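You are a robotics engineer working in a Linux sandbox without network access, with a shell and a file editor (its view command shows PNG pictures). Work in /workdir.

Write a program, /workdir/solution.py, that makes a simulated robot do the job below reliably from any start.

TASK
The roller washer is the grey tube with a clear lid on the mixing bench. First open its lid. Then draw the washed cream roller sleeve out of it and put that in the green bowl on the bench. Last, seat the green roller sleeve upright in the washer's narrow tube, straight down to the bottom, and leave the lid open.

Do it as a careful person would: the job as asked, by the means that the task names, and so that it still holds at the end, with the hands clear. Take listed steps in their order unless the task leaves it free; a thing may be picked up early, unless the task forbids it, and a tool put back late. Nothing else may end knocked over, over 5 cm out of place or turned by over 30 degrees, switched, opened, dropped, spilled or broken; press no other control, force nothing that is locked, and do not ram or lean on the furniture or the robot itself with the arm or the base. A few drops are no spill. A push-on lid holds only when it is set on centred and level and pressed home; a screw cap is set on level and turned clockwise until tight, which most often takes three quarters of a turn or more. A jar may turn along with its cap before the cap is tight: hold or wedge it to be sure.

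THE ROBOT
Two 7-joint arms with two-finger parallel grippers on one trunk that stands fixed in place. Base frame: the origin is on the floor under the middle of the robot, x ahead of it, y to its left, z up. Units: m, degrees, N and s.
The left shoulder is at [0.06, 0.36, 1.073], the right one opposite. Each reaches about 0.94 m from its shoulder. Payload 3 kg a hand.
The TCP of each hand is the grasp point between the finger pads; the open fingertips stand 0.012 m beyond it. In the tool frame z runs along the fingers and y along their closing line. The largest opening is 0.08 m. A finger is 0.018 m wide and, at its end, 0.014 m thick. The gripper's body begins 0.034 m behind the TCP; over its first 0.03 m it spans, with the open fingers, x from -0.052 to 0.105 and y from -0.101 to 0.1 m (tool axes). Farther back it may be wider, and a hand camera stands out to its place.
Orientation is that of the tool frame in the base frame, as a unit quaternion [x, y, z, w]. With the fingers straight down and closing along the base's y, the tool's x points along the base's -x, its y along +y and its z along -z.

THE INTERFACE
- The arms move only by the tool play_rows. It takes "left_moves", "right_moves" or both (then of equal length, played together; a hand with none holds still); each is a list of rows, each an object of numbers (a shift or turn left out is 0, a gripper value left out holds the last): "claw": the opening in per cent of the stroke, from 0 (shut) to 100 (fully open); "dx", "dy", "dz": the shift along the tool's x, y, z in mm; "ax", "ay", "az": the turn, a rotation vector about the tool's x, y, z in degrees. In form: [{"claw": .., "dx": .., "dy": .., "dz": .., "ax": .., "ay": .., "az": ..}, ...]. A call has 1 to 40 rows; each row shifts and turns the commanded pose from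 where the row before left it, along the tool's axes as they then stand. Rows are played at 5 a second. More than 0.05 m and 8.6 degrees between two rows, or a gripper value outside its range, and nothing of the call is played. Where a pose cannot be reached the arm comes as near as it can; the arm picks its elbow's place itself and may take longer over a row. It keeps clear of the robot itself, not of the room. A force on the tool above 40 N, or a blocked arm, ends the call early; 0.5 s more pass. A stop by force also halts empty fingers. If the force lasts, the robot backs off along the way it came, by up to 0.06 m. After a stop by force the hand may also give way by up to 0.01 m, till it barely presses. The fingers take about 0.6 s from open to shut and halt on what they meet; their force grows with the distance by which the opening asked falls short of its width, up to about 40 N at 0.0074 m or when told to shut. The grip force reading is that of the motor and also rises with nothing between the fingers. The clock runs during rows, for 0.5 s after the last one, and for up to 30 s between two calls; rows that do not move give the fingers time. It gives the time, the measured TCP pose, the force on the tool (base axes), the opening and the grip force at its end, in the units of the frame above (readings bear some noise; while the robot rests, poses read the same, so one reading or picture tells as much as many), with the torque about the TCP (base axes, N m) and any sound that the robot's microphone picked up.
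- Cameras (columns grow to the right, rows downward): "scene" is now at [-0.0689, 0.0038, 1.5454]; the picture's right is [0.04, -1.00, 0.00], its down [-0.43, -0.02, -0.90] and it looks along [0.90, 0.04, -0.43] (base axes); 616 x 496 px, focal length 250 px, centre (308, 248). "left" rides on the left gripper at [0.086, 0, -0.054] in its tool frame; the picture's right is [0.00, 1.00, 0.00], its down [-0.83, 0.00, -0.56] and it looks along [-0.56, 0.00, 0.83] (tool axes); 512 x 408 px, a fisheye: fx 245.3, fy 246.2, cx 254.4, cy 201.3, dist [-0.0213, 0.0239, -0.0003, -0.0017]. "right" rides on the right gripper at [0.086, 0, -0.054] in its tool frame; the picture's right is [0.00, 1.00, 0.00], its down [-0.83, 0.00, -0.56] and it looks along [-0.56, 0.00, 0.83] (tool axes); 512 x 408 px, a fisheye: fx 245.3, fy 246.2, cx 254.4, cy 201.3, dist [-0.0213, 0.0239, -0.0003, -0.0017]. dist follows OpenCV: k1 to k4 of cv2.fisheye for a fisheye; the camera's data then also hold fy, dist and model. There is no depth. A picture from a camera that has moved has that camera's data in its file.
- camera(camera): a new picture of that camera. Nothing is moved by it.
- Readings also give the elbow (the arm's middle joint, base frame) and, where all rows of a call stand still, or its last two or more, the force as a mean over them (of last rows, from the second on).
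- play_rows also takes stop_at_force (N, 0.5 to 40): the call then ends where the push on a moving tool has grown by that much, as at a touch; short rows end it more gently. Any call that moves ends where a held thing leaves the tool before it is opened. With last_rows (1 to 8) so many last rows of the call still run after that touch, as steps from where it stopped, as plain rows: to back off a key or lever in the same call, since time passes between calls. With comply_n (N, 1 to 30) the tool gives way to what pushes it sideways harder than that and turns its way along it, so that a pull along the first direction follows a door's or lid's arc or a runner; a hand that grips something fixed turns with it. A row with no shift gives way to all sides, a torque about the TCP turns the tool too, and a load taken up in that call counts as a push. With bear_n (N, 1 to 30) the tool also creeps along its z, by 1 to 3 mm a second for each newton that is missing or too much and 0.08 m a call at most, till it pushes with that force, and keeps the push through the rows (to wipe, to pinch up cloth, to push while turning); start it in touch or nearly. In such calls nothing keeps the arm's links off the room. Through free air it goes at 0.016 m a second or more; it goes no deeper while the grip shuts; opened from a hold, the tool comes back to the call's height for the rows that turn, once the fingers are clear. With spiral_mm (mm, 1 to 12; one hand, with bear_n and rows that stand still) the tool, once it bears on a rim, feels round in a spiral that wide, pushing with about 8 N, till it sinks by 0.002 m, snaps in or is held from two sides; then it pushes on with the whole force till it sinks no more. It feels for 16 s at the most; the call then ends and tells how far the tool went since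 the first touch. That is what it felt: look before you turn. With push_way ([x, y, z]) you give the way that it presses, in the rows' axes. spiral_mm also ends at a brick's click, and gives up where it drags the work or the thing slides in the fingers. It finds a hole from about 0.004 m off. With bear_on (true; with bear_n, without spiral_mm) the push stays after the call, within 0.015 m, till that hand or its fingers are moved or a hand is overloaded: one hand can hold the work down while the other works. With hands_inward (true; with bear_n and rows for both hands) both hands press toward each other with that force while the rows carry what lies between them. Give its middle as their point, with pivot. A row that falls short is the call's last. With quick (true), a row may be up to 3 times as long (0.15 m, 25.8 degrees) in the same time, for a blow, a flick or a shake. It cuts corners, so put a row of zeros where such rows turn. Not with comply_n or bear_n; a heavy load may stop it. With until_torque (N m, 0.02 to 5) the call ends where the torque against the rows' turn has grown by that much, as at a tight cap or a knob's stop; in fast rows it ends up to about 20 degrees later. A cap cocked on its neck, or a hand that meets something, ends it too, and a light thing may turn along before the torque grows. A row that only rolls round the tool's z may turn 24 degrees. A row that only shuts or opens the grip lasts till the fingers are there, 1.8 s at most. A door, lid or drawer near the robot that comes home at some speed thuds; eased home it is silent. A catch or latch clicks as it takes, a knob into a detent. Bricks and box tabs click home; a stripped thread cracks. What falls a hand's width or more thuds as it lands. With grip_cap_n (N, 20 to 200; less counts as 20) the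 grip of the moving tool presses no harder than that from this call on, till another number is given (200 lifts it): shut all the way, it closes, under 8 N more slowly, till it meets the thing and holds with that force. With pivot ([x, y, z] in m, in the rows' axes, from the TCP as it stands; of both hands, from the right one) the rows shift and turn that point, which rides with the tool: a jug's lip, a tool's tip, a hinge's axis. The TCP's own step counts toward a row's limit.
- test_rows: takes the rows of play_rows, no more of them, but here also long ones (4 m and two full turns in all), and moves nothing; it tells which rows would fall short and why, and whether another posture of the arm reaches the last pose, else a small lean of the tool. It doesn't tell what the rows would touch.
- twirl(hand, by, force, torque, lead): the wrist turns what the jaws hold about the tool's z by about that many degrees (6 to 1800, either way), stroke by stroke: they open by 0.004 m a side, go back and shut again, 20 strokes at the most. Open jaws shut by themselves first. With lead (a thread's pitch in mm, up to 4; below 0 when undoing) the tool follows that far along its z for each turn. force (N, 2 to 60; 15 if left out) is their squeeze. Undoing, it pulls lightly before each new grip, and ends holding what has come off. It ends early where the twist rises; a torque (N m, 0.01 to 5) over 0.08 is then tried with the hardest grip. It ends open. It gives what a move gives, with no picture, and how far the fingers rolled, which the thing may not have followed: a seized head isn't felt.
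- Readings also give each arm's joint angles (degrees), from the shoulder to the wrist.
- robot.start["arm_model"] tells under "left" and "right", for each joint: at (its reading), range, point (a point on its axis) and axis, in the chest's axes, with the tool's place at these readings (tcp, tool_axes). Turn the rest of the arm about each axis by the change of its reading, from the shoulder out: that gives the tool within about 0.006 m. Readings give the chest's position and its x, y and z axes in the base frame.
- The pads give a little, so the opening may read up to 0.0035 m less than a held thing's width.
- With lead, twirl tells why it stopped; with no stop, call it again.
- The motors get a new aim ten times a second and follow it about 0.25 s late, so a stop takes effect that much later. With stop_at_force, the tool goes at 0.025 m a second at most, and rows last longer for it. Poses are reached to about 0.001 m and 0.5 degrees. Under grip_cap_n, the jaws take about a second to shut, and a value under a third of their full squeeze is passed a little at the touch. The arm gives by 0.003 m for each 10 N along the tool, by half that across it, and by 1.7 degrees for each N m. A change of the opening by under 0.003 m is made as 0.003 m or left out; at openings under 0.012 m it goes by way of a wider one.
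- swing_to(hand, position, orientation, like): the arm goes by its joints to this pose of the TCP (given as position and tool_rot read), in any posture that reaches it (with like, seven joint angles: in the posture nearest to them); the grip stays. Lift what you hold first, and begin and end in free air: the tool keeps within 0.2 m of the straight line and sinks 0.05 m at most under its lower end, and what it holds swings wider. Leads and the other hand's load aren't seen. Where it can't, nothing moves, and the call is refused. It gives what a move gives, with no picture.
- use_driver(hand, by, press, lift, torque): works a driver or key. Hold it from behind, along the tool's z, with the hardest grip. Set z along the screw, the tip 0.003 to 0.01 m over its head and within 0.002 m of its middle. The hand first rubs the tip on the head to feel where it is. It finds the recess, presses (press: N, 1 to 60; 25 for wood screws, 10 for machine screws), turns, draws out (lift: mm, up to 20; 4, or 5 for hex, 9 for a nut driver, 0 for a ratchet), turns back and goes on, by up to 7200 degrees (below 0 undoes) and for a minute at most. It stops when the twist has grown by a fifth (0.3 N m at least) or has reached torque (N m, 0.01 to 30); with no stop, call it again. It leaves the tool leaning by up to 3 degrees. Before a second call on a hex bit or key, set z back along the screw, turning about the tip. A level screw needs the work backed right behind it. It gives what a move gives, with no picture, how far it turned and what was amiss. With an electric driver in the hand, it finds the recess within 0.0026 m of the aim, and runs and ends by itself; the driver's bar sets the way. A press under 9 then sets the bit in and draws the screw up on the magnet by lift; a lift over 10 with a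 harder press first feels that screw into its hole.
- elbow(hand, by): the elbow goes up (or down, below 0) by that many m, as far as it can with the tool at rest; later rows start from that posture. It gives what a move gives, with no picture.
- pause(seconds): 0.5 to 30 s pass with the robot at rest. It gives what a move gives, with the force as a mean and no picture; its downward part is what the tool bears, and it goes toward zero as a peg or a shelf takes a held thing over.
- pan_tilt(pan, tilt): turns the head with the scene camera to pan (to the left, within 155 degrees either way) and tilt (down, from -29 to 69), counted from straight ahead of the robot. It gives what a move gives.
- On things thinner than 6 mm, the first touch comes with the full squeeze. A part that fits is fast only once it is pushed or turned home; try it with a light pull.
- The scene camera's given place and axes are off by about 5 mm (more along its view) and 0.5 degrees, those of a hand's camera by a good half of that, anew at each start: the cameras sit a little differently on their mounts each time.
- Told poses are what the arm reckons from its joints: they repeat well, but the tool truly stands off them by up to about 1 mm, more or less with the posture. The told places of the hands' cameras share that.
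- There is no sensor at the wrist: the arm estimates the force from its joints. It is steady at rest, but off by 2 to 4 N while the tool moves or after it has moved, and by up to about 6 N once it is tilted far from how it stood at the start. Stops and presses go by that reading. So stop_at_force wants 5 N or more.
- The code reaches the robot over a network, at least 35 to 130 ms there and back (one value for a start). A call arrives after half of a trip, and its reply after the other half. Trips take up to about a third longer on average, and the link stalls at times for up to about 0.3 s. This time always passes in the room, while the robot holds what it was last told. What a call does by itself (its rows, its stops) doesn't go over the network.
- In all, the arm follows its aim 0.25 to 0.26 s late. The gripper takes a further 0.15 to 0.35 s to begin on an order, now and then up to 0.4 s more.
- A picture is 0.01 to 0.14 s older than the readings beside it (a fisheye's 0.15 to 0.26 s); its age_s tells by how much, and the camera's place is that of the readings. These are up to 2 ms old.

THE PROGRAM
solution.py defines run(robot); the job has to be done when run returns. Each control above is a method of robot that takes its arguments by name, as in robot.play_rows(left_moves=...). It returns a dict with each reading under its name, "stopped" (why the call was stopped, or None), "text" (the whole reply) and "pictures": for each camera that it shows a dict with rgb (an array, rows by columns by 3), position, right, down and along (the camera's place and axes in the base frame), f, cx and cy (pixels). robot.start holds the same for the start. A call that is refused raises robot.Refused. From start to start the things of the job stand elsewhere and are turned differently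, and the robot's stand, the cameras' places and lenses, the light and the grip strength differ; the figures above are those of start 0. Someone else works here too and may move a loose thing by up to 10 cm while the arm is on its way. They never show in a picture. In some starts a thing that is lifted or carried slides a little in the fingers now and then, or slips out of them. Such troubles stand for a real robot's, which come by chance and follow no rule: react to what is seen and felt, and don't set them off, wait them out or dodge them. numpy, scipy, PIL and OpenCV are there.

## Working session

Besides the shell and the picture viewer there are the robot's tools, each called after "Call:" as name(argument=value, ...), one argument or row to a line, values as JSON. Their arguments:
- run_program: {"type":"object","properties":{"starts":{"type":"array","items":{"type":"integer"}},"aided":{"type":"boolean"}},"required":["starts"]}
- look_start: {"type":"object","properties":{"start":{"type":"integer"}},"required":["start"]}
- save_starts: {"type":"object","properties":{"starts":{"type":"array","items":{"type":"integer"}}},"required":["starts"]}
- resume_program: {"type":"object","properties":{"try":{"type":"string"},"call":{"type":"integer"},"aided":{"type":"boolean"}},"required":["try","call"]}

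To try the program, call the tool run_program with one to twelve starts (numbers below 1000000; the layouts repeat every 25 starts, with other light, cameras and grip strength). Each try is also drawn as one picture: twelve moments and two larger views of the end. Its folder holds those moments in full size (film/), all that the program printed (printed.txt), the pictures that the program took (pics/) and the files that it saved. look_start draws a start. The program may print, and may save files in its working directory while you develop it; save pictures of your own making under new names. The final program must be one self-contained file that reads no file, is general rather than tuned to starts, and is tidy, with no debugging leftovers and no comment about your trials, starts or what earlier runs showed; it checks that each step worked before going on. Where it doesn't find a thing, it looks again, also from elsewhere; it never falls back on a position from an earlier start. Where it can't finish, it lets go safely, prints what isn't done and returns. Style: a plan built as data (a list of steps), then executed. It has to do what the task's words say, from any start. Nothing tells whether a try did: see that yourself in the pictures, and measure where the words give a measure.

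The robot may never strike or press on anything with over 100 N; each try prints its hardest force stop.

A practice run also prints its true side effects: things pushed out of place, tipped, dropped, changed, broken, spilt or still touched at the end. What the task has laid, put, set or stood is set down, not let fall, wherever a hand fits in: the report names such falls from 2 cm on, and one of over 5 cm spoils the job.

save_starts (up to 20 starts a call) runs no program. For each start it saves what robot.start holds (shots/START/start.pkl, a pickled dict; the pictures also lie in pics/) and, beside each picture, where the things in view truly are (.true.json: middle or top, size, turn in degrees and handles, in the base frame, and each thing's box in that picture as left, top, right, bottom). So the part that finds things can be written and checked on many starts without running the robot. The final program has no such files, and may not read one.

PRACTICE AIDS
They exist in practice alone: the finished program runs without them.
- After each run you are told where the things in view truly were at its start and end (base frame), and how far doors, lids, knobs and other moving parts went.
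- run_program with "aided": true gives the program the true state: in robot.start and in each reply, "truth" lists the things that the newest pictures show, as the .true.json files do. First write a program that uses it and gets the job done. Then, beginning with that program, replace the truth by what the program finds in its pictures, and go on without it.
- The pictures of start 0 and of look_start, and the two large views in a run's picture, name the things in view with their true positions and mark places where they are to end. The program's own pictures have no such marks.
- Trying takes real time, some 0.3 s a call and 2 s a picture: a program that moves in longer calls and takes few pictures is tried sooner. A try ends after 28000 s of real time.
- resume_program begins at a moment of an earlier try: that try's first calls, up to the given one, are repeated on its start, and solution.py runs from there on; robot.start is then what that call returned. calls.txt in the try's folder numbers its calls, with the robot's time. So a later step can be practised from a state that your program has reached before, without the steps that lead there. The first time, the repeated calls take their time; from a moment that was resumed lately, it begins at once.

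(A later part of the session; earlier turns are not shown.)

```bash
    guesses = grid(washer, (0.3, 0.55), 0.012)
    place, score = search(partial(bowl_outline, view), guesses, (0.02, 0.02), 0.012)
    return place if score > 0.5 else None


def best_sleeve(view, name, guesses, spread, margin, buried=0.0):
    """The sleeve that fits best, and its score; none unless its side has the right colour."""
    outline = partial(sleeve_outline, view, name, buried)
    values, score = search(outline, guesses, spread, margin)
    axis = unit(values[3:]) * (1 if values[5] >= 0 else -1)
    return Sleeve(values[:3], axis), score * (agreement(outline(values)[1:]) > 0.35)


def coloured(view, name, guesses):
    """The guesses that have most of a sleeve's colour along their side."""
    centres, axes = guesses[:, None, :3], guesses[:, None, 3:]
    front = unit(view.eye - centres - dot(view.eye - centres, axes) * axes)
    pixels = view.project(centres + SLEEVE_R * front + axes * [[-0.04], [0], [0.04]])
    colour = likeness(view.sample(pixels), name) * view.covers(pixels)
    return guesses[np.argsort(-colour.mean(axis=1))[:6000]]


def see_sleeve(view, name, washer, bowl):
    """A sleeve that stands in the tube, in the bowl or on the bench, or else one that fell."""
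    def standing(centre, reach, floor):
        return grid(centre, reach, 0.005, [floor + SLEEVE_LEN / 2], [0], [0], [1])

    homes = [(standing(washer, 0.015, TUBE_FLOOR_Z), TUBE_RIM_Z - TUBE_FLOOR_Z),
             (standing(bowl, 0.02, BOWL_FLOOR_Z), 0.05),
             (coloured(view, name, standing(washer, (0.3, 0.55), BENCH_Z)), 0.0)]
    spread = (0.01, 0.01, 0.002, 0.004, 0.004, 0.004)
    sleeve, score = max((best_sleeve(view, name, guesses, spread, 0.005, buried)
                         for guesses, buried in homes), key=lambda found: found[1])
    if score > 0.55:
        return Sleeve(sleeve.centre, UP)
    fallen = []
    for (lean, z), heading in product(((90, 0.847), (90, 0.89), (70, 0.866), (35, 0.885)),
                                      range(0, 360, 15)):
        axis = turn(level(heading), lean) @ UP
        fallen.append(grid(washer, (0.3, 0.55), 0.012, [z], *axis[:, None]))
    sleeve, score = best_sleeve(view, name, coloured(view, name, np.vstack(fallen)),
                                3 * [0.015] + 3 * [0.2], 0.01)
    return sleeve if score > 0.5 else None


def see_held(view, name, pose, held):
    """A held sleeve in the tool frame, where it may have slid or swung between the pads."""
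    guesses = []
    for x, z, swing in grid((0, 0), (0.016, 0.024), 0.004, range(-24, 25, 4)):
        moved = pose.R @ turn((0, 1, 0), swing)
        guesses.append([*(pose.p + pose.R @ (x, 0, z) + moved @ held.centre), *moved @ held.axis])
    sleeve, score = best_sleeve(view, name, guesses, 3 * [0.006] + 3 * [0.08], 0.004)
    return in_hand(pose, sleeve) if score > 0.6 else None


'''
open('/workdir/src/b_see.py','w').write(s)
s=open('/workdir/old/src_aided/b_plan.py').read()
i=s.index("def shoulder");j=s.index("def gap_to")
s=s[:i]+'''def sleeve_skin(held):
    foot = ends(held)[0]
    return np.vstack([ring(foot + held.axis * h, held.axis, SLEEVE_R, 12) for h in (0, 0.03, 0.06)])


'''+s[j:s.index("def path_cost")]+'''def cheapest(options, cost):
    """The least cost, and the option that has it."""
    return min(((cost(option), option) for option in options), key=lambda pair: pair[0])


def lifted(pose, skin, z):
    """The pose raised, if need be, till no point of a skin is below a height."""
    return shifted(pose, UP * max(z - skin_at([pose], skin)[..., 2].min(), 0))


def holding(held, foot, heading, lean):
    """The tool pose that brings a held sleeve's foot over a point, and its lowest edge
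    down to it, with its top leaning back and sideways by two angles."""
    left = np.array([0.0, -1.0, 0.0])
    own = np.column_stack([np.cross(left, held.axis), left, held.axis])
    tipped = turn(level(heading), lean[1]) @ turn(level(heading + 90), -lean[0])
    R = tipped @ turn(UP, heading) @ own.T
    edge = SLEEVE_R * np.sqrt(max(1 - tipped[2, 2] ** 2, 0))
    return Pose(foot + edge * UP - R @ ends(held)[0], R)


class Bench:
    """What is known of the things on the bench."""

    def __init__(self, washer):
        self.washer, self.lid, self.bowl = washer, 0.0, None
        self.sleeves = {"cream": Sleeve(at_height(washer, TUBE_FLOOR_Z + SLEEVE_LEN / 2), UP)}

    def point(self, *own):
        return on_washer(self.washer, own)[0]

    def obstacles(self, but=None):
        found = [(*on_washer(self.washer, [a, b]), r) for a, b, r in FIXTURES]
        found += [(*on_lid(self.washer, [a, b], self.lid), r) for a, b, r in LID_PARTS]
        if self.bowl is not None:
            found.append((at_height(self.bowl, BENCH_Z), at_height(self.bowl, BOWL_RIM_Z), BOWL_R))
        return found + [(*ends(s), SLEEVE_R) for name, s in self.sleeves.items() if name != but]

    def goal(self, name):
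        """The floor on which a sleeve is to stand, and the height of the rim around it."""
        if name == "cream":
            return at_height(self.bowl, BOWL_FLOOR_Z), BOWL_RIM_Z
        return at_height(self.washer, TUBE_FLOOR_Z), TUBE_RIM_Z

    def at_goal(self, name):
        sleeve, (floor, rim) = self.sleeves[name], self.goal(name)
        foot = ends(sleeve)[0]
        if name == "cream":
            return apart(foot, floor) < 0.045 and foot[2] < rim - 0.04
        return (upright(sleeve) and apart(foot, floor) < TUBE_BORE - 0.02
                and abs(foot[2] - floor[2]) < 0.006)


class Planner:
    """Chooses poses for one arm that it reaches with ease and that keep off the things."""

    def __init__(self, side, bench):
        self.bench = bench
        self.inward = 1 if side == "right" else -1
        self.shoulder = np.array([0.06, -0.36 * self.inward, 1.073])

    def bearing(self, point):
        return heading_of(point - self.shoulder)

    def strain(self, poses):
        """How near the poses bring the arm, elbow up, to the end of its reach, to a
        straight wrist (where it would flip over) or to the end of the wrist's roll."""
        p, R = np.array([q.p for q in poses]), np.array([q.R for q in poses])
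        x, y, z = R[..., 0], R[..., 1], R[..., 2]
        upper, fore, offset = 0.3266, 0.3928, x
        for _ in range(10):
            line = p - 0.207 * z - 0.088 * offset - self.shoulder
            span, line = length(line), unit(line)
            cosine = (fore ** 2 + span ** 2 - upper ** 2) / (2 * fore * span)
            slope = np.arccos(np.clip(cosine, -1, 1)) + np.radians(12.1)
            forearm = line * np.cos(slope) - unit(UP - line[:, 2:] * line) * np.sin(slope)
            offset = unit(offset + 0.7 * (unit(forearm - dot(forearm, z) * z) - offset))
        bend = np.degrees(np.arccos(np.clip(dot(forearm, z), -1, 1)))
        roll = self.inward * np.degrees(np.arctan2(dot(offset, y), dot(offset, x)))
        excess = np.hstack([(span - 0.685) / 0.012, (20 - bend) / 5, (bend - 140) / 10,
                            (np.abs(roll + 80) - 90) / 6])
        return np.sum(np.maximum(excess, 0) ** 2, axis=1).max()

    def cost(self, poses, around):
        return self.strain(poses) + crowding(skin_at(poses), around)

    def headings(self, point, all_round=False):
        """Headings for the hand at a point, each with a small cost for being askew."""
        offs = [0, -10, 8, -20, 16, -32] + all_round * [*range(-45, -170, -15), 30, 45, 60]
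        return [(self.bearing(point) + off * self.inward, abs(off) / 60) for off in offs]

    def descent(self, name, held, way):
        """The poses over a sleeve's goal and down in it, for a heading and two leans."""
        (floor, rim), (heading, high, low) = self.bench.goal(name), way
        return (holding(held, at_height(floor, rim + 0.016), heading, high),
                holding(held, floor, heading, low))

    def plan_descent(self, name, held):
        """The best way down to the goal.  Into the bowl a sleeve may go leaning."""
        floor, around = self.bench.goal(name)[0], self.bench.obstacles(but=name)
        lows = highs = [(0, 0)]
        if name == "cream":
            lows = [(0, 0), (-8, 0), (8, 0), (15, 0), (0, 10), (0, -10), (11, 11)]
            highs = list(product((-8, 0, 10, 20, 30), (0, 10, 20, 30)))

        def cost(way):
            over, down = self.descent(name, held, way)
            return (self.cost([over, *between(over, down, 4)], around)
                    + np.hypot(*way[1]) / 30 + np.hypot(*way[2]) / 10)

        ways = []
        for heading, askew in self.headings(floor, all_round=abs(held.axis[0]) > 0.65):
            _, low = cheapest(lows, lambda lean: np.hypot(*lean) / 10
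                              + self.cost([holding(held, floor, heading, lean)], around))
            price, way = cheapest([(heading, high, low) for high in highs], cost)
            ways.append((price + askew, way))
        return min(ways)

    def grips(self, sleeve):
        """Poses that take a sleeve by an end, each with a small cost for being awkward."""
        if upright(sleeve):
            point = ends(sleeve)[1] - GRIP_DEPTH * sleeve.axis
            return [(Pose(point, tool_axes(tilt, heading)), askew + abs(tilt - 15) / 100)
                    for heading, askew in self.headings(point) for tilt in (8, 15, 22, 30)]
        grips = []
        for sign, about, tilt in product((1, -1), (0, 180), range(-30, 50, 10)):
            axis, R = sign * sleeve.axis, tool_axes(tilt, heading_of(sleeve.axis) + about)
            point = sleeve.centre + axis * (SLEEVE_LEN / 2 - GRIP_DEPTH) - 0.004 * R[:, 2]
            if axis[2] > -0.2 and axis @ R[:, 2] < -0.3:
                grips.append((Pose(point, R), 0.0))
        return grips

    def plan_grip(self, name):
        """The grip that is best both for taking a sleeve and for setting it down."""
        sleeve, around = self.bench.sleeves[name], self.bench.obstacles(but=name)
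        later = {}

        def cost(option):
            grip, awkward = option
            held = in_hand(grip, sleeve)
            slant = round(held.axis[0], 2)
            if slant not in later:
                later[slant] = self.plan_descent(name, held)[0]
            column = [shifted(grip, UP * height) for height in (0, 0.03, 0.07, 0.11)]
            return self.cost(column, around) + awkward + later[slant]

        return cheapest(self.grips(sleeve), cost)[1][0]

    def route(self, start, end, name=None, held=None):
        """Poses from start to end, up and over the things, with or without a sleeve."""
        around = self.bench.obstacles(but=name)
        load = sleeve_skin(held) if held else HAND_SKIN
        skin = np.vstack([load, HAND_SKIN])
        aside = Pose((start.p + end.p) / 2 - (0.06, 0, 0),
                     tool_axes(0, self.bearing(end.p) - 70 * self.inward))

        def cost(route):
            poses = [q for a, b in zip(route, route[1:]) for q in [a, *between(a, b, 7)]]
            return (self.cost(poses, around) + crowding(skin_at(poses, load), around, 0.016)
                    + 10 * sum(q.p[2] for q in route) + angle_between(start, route[1]) / 100
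                    + angle_between(route[1], end) / 100)

        heights = (0.925, 0.956, 0.98, 1.02)
        routes = [[lifted(start, skin, a), lifted(station, skin, b), end] for a, b, station
                  in product(heights, heights, [*between(start, end, 4)[1:], aside])]
        return cheapest(routes, cost)


'''
open('/workdir/src/c_plan.py','w').write(s)
E
cat > src/d_hand.py <<'E'
# -------------------------------------------------------------------- moving

class Hand:
    def __init__(self, robot, side):
        self.robot, self.side = robot, side
        self.inward = 1 if side == "right" else -1
        self.reply = robot.start
        self.mount = np.zeros(6)

    def read(self, name):
        return self.reply[f"{self.side}_{name}"]

    @property
    def pose(self):
        return Pose(np.array(self.read("position")),
                    Rotation.from_quat(self.read("tool_rot")).as_matrix())

    def rest(self, seconds=0.5):
        self.reply = self.robot.pause(seconds=seconds)

    def look(self):
        picture = self.robot.camera(camera=self.side)["pictures"][self.side]
        return View(picture).remounted(self.mount)

    def play(self, rows, **options):
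        """Play rows; tell why they were stopped, or None."""
        for first in range(0, len(rows), 40):
            moves = {f"{self.side}_moves": rows[first:first + 40]}
            self.reply = self.robot.play_rows(**moves, **options)
            if self.reply["stopped"]:
                break
        return self.reply["stopped"]

    def rows_through(self, poses, step):
        rows, now = [], self.pose
        for goal in poses:
            count = max(np.linalg.norm(goal.p - now.p) / step,
                        angle_between(now, goal) / (200 * step))
            for pose in between(now, goal, max(int(np.ceil(count)), 1)):
                shift = 1000 * now.R.T @ (pose.p - now.p)
                spin = Rotation.from_matrix(now.R.T @ pose.R).as_rotvec(degrees=True)
                rows.append(dict(zip(("dx", "dy", "dz", "ax", "ay", "az"),
                                     map(float, (*shift, *spin)))))
                now = pose
        return rows

    def feel(self, *poses, step=0.01, touch=None):
        """Move through poses until something is met; tell whether it was."""
        options = {"stop_at_force": touch} if touch else {}
        stopped = self.play(self.rows_through(poses, step), **options)
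        if stopped and "left the tool" in stopped:
            raise Slipped("the fingers lost their hold")
        return bool(stopped)

    def move(self, *poses, step=0.03, slack=0.008):
        """Move through free air, and check the arrival."""
        for _ in range(2):
            if self.feel(*poses, step=step):
                raise Trouble(f"the {self.side} arm was stopped: {self.reply['stopped']}")
            poses = poses[-1:]
            miss = np.linalg.norm(self.pose.p - poses[0].p) + angle_between(self.pose, poses[0]) / 1000
            if miss < slack / 3:
                return
        if miss > slack:
            raise Trouble(f"the {self.side} arm fell {miss:.3f} m short of a pose")

    def swing(self, pose, roll):
        """Go to a pose by the joints, with the elbow up and the wrist near a roll."""
        self.reply = self.robot.swing_to(
            hand=self.side, position=pose.p.tolist(),
            orientation=Rotation.from_matrix(pose.R).as_quat().tolist(),
            like=[12, 0, 0, 120, -5, 40, roll])
        if self.reply["stopped"]:
            raise Trouble(f"the {self.side} arm was stopped: {self.reply['stopped']}")

    def shut(self, force=200):
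        self.play([{"claw": 0}], grip_cap_n=force)

    def open(self):
        self.play([{"claw": 100}], grip_cap_n=200)

    def holds(self):
        return GRIP_WIDTHS[0] < self.read("width") < GRIP_WIDTHS[1] and self.read("grasp_force") > 8


E
cat > src/e_job.py <<'E'
# ------------------------------------------------------------------- the job

Load = namedtuple("Load", "name held taken_at")


class Job:
    def __init__(self, robot):
        self.robot = robot
        self.hands = {side: Hand(robot, side) for side in ("left", "right")}
        self.hand = self.bench = self.planner = self.load = None

    # Getting about, and looking.

    def travel(self, pose, slack=0.008):
        """Go to a pose, over the things, with whatever the hand carries."""
        _, route = self.planner.route(self.hand.pose, pose, *(self.load or ())[:2])
        self.hand.move(*route, step=0.02 if self.load else 0.03, slack=slack)

    def park(self):
        """Take both hands well clear of the bench, out of the head's view of it."""
        for hand in self.hands.values():
            place = np.array([0.42, -0.42 * hand.inward, 1.27])
            if hand is self.hand and self.planner:
                self.travel(self.lookout(-0.16, 0), slack=0.06)
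                hand.move(Pose(place, tool_axes(10, -20 * hand.inward)), slack=0.06)
            else:
                hand.move(Pose(place, hand.pose.R), step=0.04, slack=0.06)

    def lookout(self, x, y, tilt=20):
        place = self.bench.point(x, y, 1.14)
        return Pose(place, tool_axes(tilt, self.planner.bearing(place) - 12 * self.hand.inward))

    def head_views(self):
        self.park()
        for pan, tilt in ((0, 40), (-25, 32), (25, 32)):
            self.robot.pan_tilt(pan=pan, tilt=tilt)
            yield View(self.robot.camera(camera="scene")["pictures"]["scene"])

    def views(self, at_hand):
        """Pictures to search one by one: those at hand, then new ones from elsewhere."""
        yield from at_hand
        for place in ((-0.04, 0, 40), (-0.16, 0), (-0.16, 0.2), (-0.18, -0.16), (-0.04, 0.1, 30)):
            self.travel(self.lookout(*place), slack=0.06)
            yield self.hand.look()
        yield from self.head_views()

    @staticmethod
    def first_seen(what, see, views):
        for view in views:
            found = see(view)
            if found is not None:
                return found
        raise Trouble(f"the {what} is nowhere to be seen")

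    def find_lid(self, *at_hand):
        see = partial(see_lid, washer=self.bench.washer)
        self.bench.lid = self.first_seen("lid's handle", see, self.views(at_hand))
        return self.bench.lid

    def find_bowl(self, *at_hand):
        see = partial(see_bowl, washer=self.bench.washer)
        self.bench.bowl = self.first_seen("bowl", see, self.views(at_hand))

    def find_sleeve(self, name, *at_hand):
        see = partial(see_sleeve, name=name, washer=self.bench.washer, bowl=self.bench.bowl)
        self.bench.sleeves[name] = self.first_seen(f"{name} sleeve", see, self.views(at_hand))
        return self.bench.sleeves[name]

    def notice_bowl(self, view):
        """Keep up with a bowl that was moved, where a picture happens to show it."""
        place = see_bowl(view, self.bench.washer)
        if place is not None:
            self.bench.bowl = place

    # The steps.  Each tells whether its result was seen to hold.

    def survey(self):
        self.planner = None
        rough = self.first_seen("washer", see_washer, self.head_views())
        hand = self.hand = self.hands["left" if rough[1] > 0.02 else "right"]
        hand.mount, yaw = np.zeros(6), rough[2]
        behind, above, close = on_washer(rough, [(-0.15, 0, 1.13), (-0.1, 0, 1.14), (-0.09, 0, 1.055)])
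        hand.move(Pose(behind, hand.pose.R), step=0.04, slack=0.06)
        hand.swing(Pose(behind, tool_axes(-8, yaw + 180)), roll=0)
        views = [hand.look()]
        hand.swing(Pose(above, tool_axes(20, yaw)), roll=-165)
        views.append(hand.look())
        hand.move(Pose(close, tool_axes(20, yaw)))
        views.append(hand.look())
        measured = measure_washer(views, rough)
        if measured is None:
            return False
        self.bench, hand.mount = Bench(measured[0]), measured[1]
        self.planner = Planner(hand.side, self.bench)
        views = [views[i].remounted(hand.mount) for i in (1, 0)]
        self.find_bowl(*views)
        self.find_sleeve("green", *views)
        return True

    def open_lid(self):
        for _ in range(8):
            angle = self.find_lid(self.hand.look())
            if angle >= LID_OPEN_ENOUGH:
                return True
            if angle < LID_PULLED - 6:
                self.pull_lid(angle)
            else:
                self.push_lid(angle)
        return False

    def pull_lid(self, angle):
        """Pinch the handle and raise it by a stroke short enough for it to turn in the pads."""
        hand, washer = self.hand, self.bench.washer
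        points = on_lid(washer, HANDLE_GRIP, np.linspace(angle, min(angle + 25, LID_PULLED), 7))
        _, arc = cheapest([[Pose(p, tool_axes(tilt, washer[2])) for p in points[:, 0]]
                           for tilt in range(20, 50, 4)], self.planner.strain)
        if np.linalg.norm(hand.pose.p - arc[0].p) > 0.02:
            self.travel(shifted(arc[0], -0.055 * arc[0].R[:, 2]))
        hand.move(arc[0], step=0.015)
        hand.shut(20)
        if hand.holds():
            hand.feel(*arc[1:])
        hand.open()

    def push_lid(self, angle):
        """Ease the raised lid over with the fingertips on its rim."""
        hand, washer = self.hand, self.bench.washer
        hand.move(shifted(hand.pose, 0.02 * UP - 0.065 * level(washer[2])))
        spot = RIM_PUSH * (1, -hand.inward, 1)
        points = on_lid(washer, spot, np.linspace(angle - 8, LID_OPEN, 10))[:, 0]
        heading = self.planner.bearing(points[4]) - 5 * hand.inward
        _, arc = cheapest([[Pose(p - R @ (0.009, 0, 0.012), R) for p in points]
                           for R in (tool_axes(tilt, heading) for tilt in range(32, 54, 4))],
                          self.planner.strain)
        hand.move(shifted(arc[0], 0.03 * UP - 0.02 * level(heading)))
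        hand.shut()
        hand.move(arc[0], step=0.015)
        hand.feel(*arc[1:], touch=12)
        hand.move(shifted(hand.pose, 0.05 * (UP - level(heading))))
        hand.open()

    def transfer(self, name):
        if name not in self.bench.sleeves:
            self.find_sleeve(name, self.hand.look())
        if not self.bench.at_goal(name):
            self.take(name)
            self.deliver(name)
            self.find_sleeve(name, self.hand.look())
        return self.bench.at_goal(name)

    def take(self, name):
        """Grip a sleeve by its end, following it if it is not where it was."""
        hand = self.hand

        def moved_by():
            before, view = self.bench.sleeves[name], hand.look()
            self.notice_bowl(view)
            now = self.find_sleeve(name, view)
            turned = np.linalg.norm(np.cross(now.axis, before.axis))
            return now.centre - before.centre + UP * (turned > 0.12)

        for _ in range(6):
            grip = self.planner.plan_grip(name)
            over = shifted(grip, 0.06 * UP)
            self.travel(over)
            error = moved_by()
            if np.linalg.norm(error) > 0.016 or np.linalg.norm(hand.pose.p - over.p) > 0.01:
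                continue
            grip, over = shifted(grip, error), shifted(over, error)
            hand.move(over)
            if not hand.feel(grip, touch=8):
                held = in_hand(grip, self.bench.sleeves[name])
                hand.shut()
                if hand.holds():
                    self.load = Load(name, held, grip)
                    return
                hand.open()
            hand.move(over)
        raise Trouble(f"the {name} sleeve could not be gripped")

    def check_load(self):
        """Make sure that the sleeve is still held, and see how it sits in the fingers."""
        hand, load = self.hand, self.load
        if not hand.holds():
            raise Slipped("the fingers lost their hold")
        view = hand.look()
        self.load = load._replace(held=see_held(view, load.name, hand.pose, load.held) or load.held)
        return view

    def deliver(self, name):
        """Carry the held sleeve to its goal and set it down on the floor there."""
        hand, planner = self.hand, self.planner
        from_tube = apart(self.bench.sleeves.pop(name).centre, self.bench.washer) < TUBE_R
        clear = TUBE_RIM_Z + 0.018 if from_tube else BOWL_RIM_Z + 0.018
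        hand.move(lifted(hand.pose, sleeve_skin(self.load.held), clear), step=0.015)
        self.notice_bowl(self.check_load())
        for attempt in range(6):
            _, way = planner.plan_descent(name, self.load.held)
            self.travel(planner.descent(name, self.load.held, way)[0])
            view = self.check_load()
            if name == "cream":
                self.find_bowl(view)
            over, down = planner.descent(name, self.load.held, way)
            if np.linalg.norm(over.p - hand.pose.p) > 0.012:
                continue
            hand.move(over, step=0.01)
            hand.feel(down, shifted(down, -0.008 * UP), touch=6 + attempt)
            if not hand.holds():
                raise Slipped("the fingers lost their hold")
            if hand.pose.p[2] < down.p[2] + 0.006:
                hand.open()
                self.load = None
                hand.move(over)
                return
            hand.move(over, step=0.015)
        raise Trouble(f"the {name} sleeve does not go down to the floor")

    def withdraw(self):
        """Look the finished work over, and take the hands clear."""
        lid = self.find_lid()
        self.park()
        return lid >= LID_OPEN_ENOUGH

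    def let_go(self):
        """Set down what is still held where it was taken, open the fingers and rise."""
        hand = self.hand
        if hand is None:
            return
        hand.rest()
        if self.load and hand.read("width") > 0.03 and hand.read("grasp_force") > 8:
            with suppress(Trouble):
                self.travel(shifted(self.load.taken_at, 0.1 * UP))
            with suppress(Trouble):
                hand.feel(Pose(at_height(hand.pose.p, BENCH_Z + 0.02), hand.pose.R), touch=6)
        self.load = None
        hand.open()
        hand.feel(lifted(hand.pose, HAND_SKIN, 1.02), step=0.02)
        hand.rest(1.5)


Step = namedtuple("Step", "task act attempts")

PLAN = [
    Step("find the washer, the bowl and the green sleeve", Job.survey, 3),
    Step("open the washer's lid", Job.open_lid, 3),
    Step("put the cream sleeve in the bowl", partial(Job.transfer, name="cream"), 6),
    Step("seat the green sleeve in the tube", partial(Job.transfer, name="green"), 6),
    Step("leave the lid open, with the hands clear", Job.withdraw, 2),
]


def carry_out(step, job):
    """Try a step until it is seen to have worked, letting go safely after any trouble."""
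    for _ in range(step.attempts):
        try:
            if step.act(job):
                return True
        except (Trouble, job.robot.Refused) as trouble:
            print(f"Trouble while trying to {step.task}: {trouble}.")
            with suppress(Trouble, job.robot.Refused):
                job.let_go()
    return False


def run(robot):
    job = Job(robot)
    for index, step in enumerate(PLAN):
        if not carry_out(step, job):
            with suppress(Trouble, robot.Refused):
                job.park()
            print("Not done: " + "; ".join(left.task for left in PLAN[index:]) + ".")
            return
    print("Done: the cream sleeve is in the bowl, the green one in the tube, the lid open.")
E
cat > src/dev.py <<'E'


# ======== development wrapper
import pickle, sys, builtins
np.set_printoptions(precision=4, suppress=True, linewidth=200)
def log(*a):
    with open('log.txt', 'a') as f: builtins.print(*a, file=f)
def print(*a):
    log(*a); builtins.print(*a)
class Spy:
    def __init__(s, r):
        s.r, s.start, s.Refused, s.n, s.last, s.calls = r, r.start, r.Refused, 0, None, 0
    def __getattr__(s, name):
        def call(**k):
            r = getattr(s.r, name)(**k); s.calls += 1
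            st = []; f = sys._getframe(1)
            while f: st.append(f.f_code.co_name); f = f.f_back
            who = '/'.join(n for n in st[:7][::-1] if n not in ('play', 'feel', 'run', 'carry_out', '_run', '<module>', 'look', 'first_seen'))[-34:]
            if name == 'camera':
                s.n += 1
                d = dict(r); d['reading'] = s.last; d['who'] = who
                if JOB.hand: d['mount'] = JOB.hand.mount; d['side'] = JOB.hand.side
                if JOB.bench: d['washer'] = JOB.bench.washer; d['bowl'] = JOB.bench.bowl
                pickle.dump(d, open(f'd{s.n:02d}_{k["camera"]}.pkl', 'wb'))
                log(f'#{s.calls} pic d{s.n:02d} {who}', *[f"[{t['name'][-6:]} {t['centre']} {t.get('tilt', t.get('now'))}]" for t in r.get('truth') or [] if t['name'][-3:] in ('eve', 'owl', 'lid')])
            else:
                s.last = {a: b for a, b in r.items() if a != 'pictures'}
                side = k.get('hand') or ('left' if 'left_moves' in k else 'right' if 'right_moves' in k else JOB.hand.side if JOB.hand else 'right')
                log(f'#{s.calls} {who}', len(k.get(side + '_moves', ())), *[f'{a[:4]}={b}' for a, b in k.items() if a in ('stop_at_force',)], 't', r['time_s'], r[side + '_position'], 'F', r[side + '_ft_force'], 'w', r[side + '_width'], r[side + '_grasp_force'], 'J', [round(j) for j in r[side + '_joint angles']], r['stopped'] or '')
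            return r
        return call
def traced(name, show):
    inner = globals()[name]
    def f(*a, **k):
        r = inner(*a, **k); log('   ', name, show(r, a)); return r
    globals()[name] = f
traced('search', lambda r, a: (r[0], round(r[1], 2)))
traced('measure_washer', lambda r, a: r)
traced('see_sleeve', lambda r, a: r)
traced('see_held', lambda r, a: (r and (1000 * (ends(r)[0] - ends(a[3])[0])).round(1)))
def traced_method(name, show):
    inner = getattr(Planner, name)
    def f(*a, **k):
        r = inner(*a, **k)
        if sys._getframe(1).f_code.co_name != 'cost': log('   ', name, show(r))
        return r
    setattr(Planner, name, f)
traced_method('route', lambda r: round(r[0] - 10 * sum(q.p[2] for q in r[1]), 1))
traced_method('plan_descent', lambda r: (round(r[0], 1), round(r[1][0]), r[1][1:]))
traced_method('plan_grip', lambda r: (r.p, r.R[:, 2], r.R[:, 0]))
_init = Job.__init__
def init(s, robot):
    global JOB
    JOB = s; _init(s, robot)
Job.__init__ = init
_run = run
def run(robot):
    _run(Spy(robot))
E
cat > mk.sh <<'E'
cd /workdir; cat src/a_head.py src/b_see.py src/c_plan.py src/d_hand.py src/e_job.py > final.py; cp final.py solution.py
for f in "$@"; do cat src/$f.py >> solution.py; done; python -c "import ast;ast.parse(open('solution.py').read())"; wc -l final.py
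E
sh mk.sh dev; sed -i "s/('a_head','b_plan','d_see')/('a_head','b_see','c_plan','d_hand','e_job')/" P.py
cat > q1.py <<'E'
import P
from P import *
# washer / bowl / sleeve detection incl. false-positive margins on the old dumps
S=[];inner=P.search
def spy(*a,**k):
    r=inner(*a,**k);S.append(r[1]);return r
P.search=spy
rows=[]
for run in RUNS:
    v,r=load(run,'scene');W=true_washer(r);S.clear();w=see_washer(v);s=S[0]
    G=grid((0.8,0),(0.25,0.7),0.01,(-24,-12,0,12,24));G=G[np.hypot(*(G[:,:2]-W[:2]).T)>.1]
    q,s2=inner(partial(washer_outline,v),G,(.02,.02,10),.01)
    rows.append([*((w-W)*(1000,1000,1)),100*s,100*s2])
a=np.array(rows);print('washer',a.min(0),a.max(0))
for name,labels in(('green',('scene','w1','w2','greenhigh','greenover','greendone','final2')),('cream',('lidopen','creamhigh','creamover','creamdone','final2','finalscene','creamslip2','creamslip3'))):
  for label in labels:
    rows=[];t=time.time();miss=[]
    for run in RUNS:
        v,r=loadm(run,label)
        if v is None or run[-2:]=='29': continue
        C=np.array(r['T'][name]['centre']);S.clear()
        s=see_sleeve(v,name,MOUNTS[run][:3],np.array(r['T']['plaster bowl']['centre'][:2]))
        if s is None or not upright(s): miss.append((run[-2:],np.round(S,2).tolist(),s is None));continue
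        rows.append([*(s.centre-C)*1000,100*max(S[:3]),len(S)])
    a=np.array(rows or [[0]*5]);print(name,label,len(a),'min',a.min(0),'max',a.max(0),'%.1fs'%((time.time()-t)/21),miss,flush=True)
E
python q1.py
```

```text
1046 final.py
washer [-14.3  -7.7  -0.6  49.7  21.4] [21.  16.8  8.1 68.7 30. ]
green scene 21 min [-10.7 -11.8  -0.6  73.3   3. ] max [12.4 16.8  0.9 88.9  3. ] 1.4s []
green w1 21 min [-2.3 -2.4 -0.7 55.2  3. ] max [ 2.1  2.3  0.6 82.3  3. ] 1.4s []
green w2 20 min [-1.  -2.7 -0.4 56.6  3. ] max [ 3.1  2.5  0.8 82.7  3. ] 1.2s [('42', [0.07, 0.04, 0.53, 0.39], True)]
green greenhigh 21 min [-1.4 -2.5  0.1 71.6  3. ] max [ 2.7  2.3  1.8 82.6  3. ] 1.4s []
green greenover 21 min [-0.4 -1.9 -1.  76.5  3. ] max [ 2.9  2.   1.9 88.4  3. ] 1.1s []
green greendone 18 min [-59.4  -1.6 -30.9  57.5   3. ] max [  3.8 189.4   1.4  67.9   3. ] 1.7s [('38', [0.55, 0.24, 0.34, 0.51], False), ('42', [0.55, 0.53, 0.4, 0.38], True), ('43', [0.55, 0.54, 0.39, 0.33], True)]
green final2 16 min [ -6.9  -5.8 -35.4  52.9   3. ] max [ 7.9  5.8  3.4 60.4  4. ] 2.1s [('37', [0.49, 0.35, 0.47, 0.5], True), ('38', [0.49, 0.37, 0.44, 0.5], True), ('40', [0.51, 0.41, 0.5, 0.56], True), ('44', [0.53, 0.4, 0.55, 0.56], False), ('45', [0.51, 0.38, 0.55, 0.55], True)]
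cream lidopen 15 min [-0.7 -2.2  0.1 55.3  3. ] max [ 5.   1.1  1.9 63.7  3. ] 2.3s [('26', [0.5, 0.1, 0.4, 0.5], True), ('34', [0.55, 0.03, 0.45, 0.44], True), ('36', [0.53, 0.04, 0.39, 0.53], False), ('39', [0.51, 0.06, 0.37, 0.24], True), ('40', [0.5, 0.1, 0.4, 0.37], True), ('47', [0.54, 0.07, 0.42, 0.36], True)]
cream creamhigh 14 min [-0.5 -2.1  0.1 55.2  3. ] max [ 2.7  2.4  2.5 65.4  3. ] 1.9s [('25', [0.55, 0.02, 0.42, 0.5], True), ('34', [0.52, 0.04, 0.37, 0.55], False), ('42', [0.52, 0.04, 0.36, 0.28], True), ('43', [0.57, 0.03, 0.29, 0.48], True), ('44', [0.52, 0.16, 0.39, 0.25], True), ('45', [0.52, 0.02, 0.39, 0.51], False), ('46', [0.54, 0.03, 0.32, 0.37], True)]
cream creamover 21 min [-0.  -2.6 -0.3 59.6  3. ] max [ 3.2  2.6  2.4 77.4  3. ] 1.8s []
cream creamdone 19 min [-0.8 -1.8 -3.2 59.7  3. ] max [ 3.1  3.1  3.1 74.3  3. ] 1.8s [('25', [0.11, 0.49, 0.5, 0.49], True), ('38', [0.01, 0.61, 0.47, 0.45], True)]
cream final2 14 min [-4.2 -2.6  0.6 55.1  3. ] max [ 1.9  2.2  0.9 65.7  3. ] 2.1s [('30', [0.41, 0.51, 0.44, 0.43], True), ('37', [0.4, 0.52, 0.42, 0.44], True), ('38', [0.4, 0.45, 0.41, 0.47], True), ('40', [0.42, 0.54, 0.43, 0.42], True), ('44', [0.41, 0.52, 0.42, 0.38], True), ('46', [0.4, 0.56, 0.43, 0.42], True), ('47', [0.41, 0.53, 0.44, 0.31], True)]
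cream finalscene 20 min [-14.3  -7.6   0.   67.3   3. ] max [17.1 14.4  1.1 80.   3. ] 1.4s [('38', [0.44, 0.53, 0.42, 0.47], True)]
cream creamslip2 3 min [-0.  -2.3 -0.  61.   3. ] max [ 2.4  0.6  2.3 82.4  3. ] 0.2s []
cream creamslip3 1 min [0 0 0 0 0] max [0 0 0 0 0] 0.5s [('28', [0.51, 0.1, 0.45, 0.54], False), ('37', [0.48, 0.02, 0.35, 0.45], True), ('38', [0.49, 0.17, 0.35, 0.36], True)]
```

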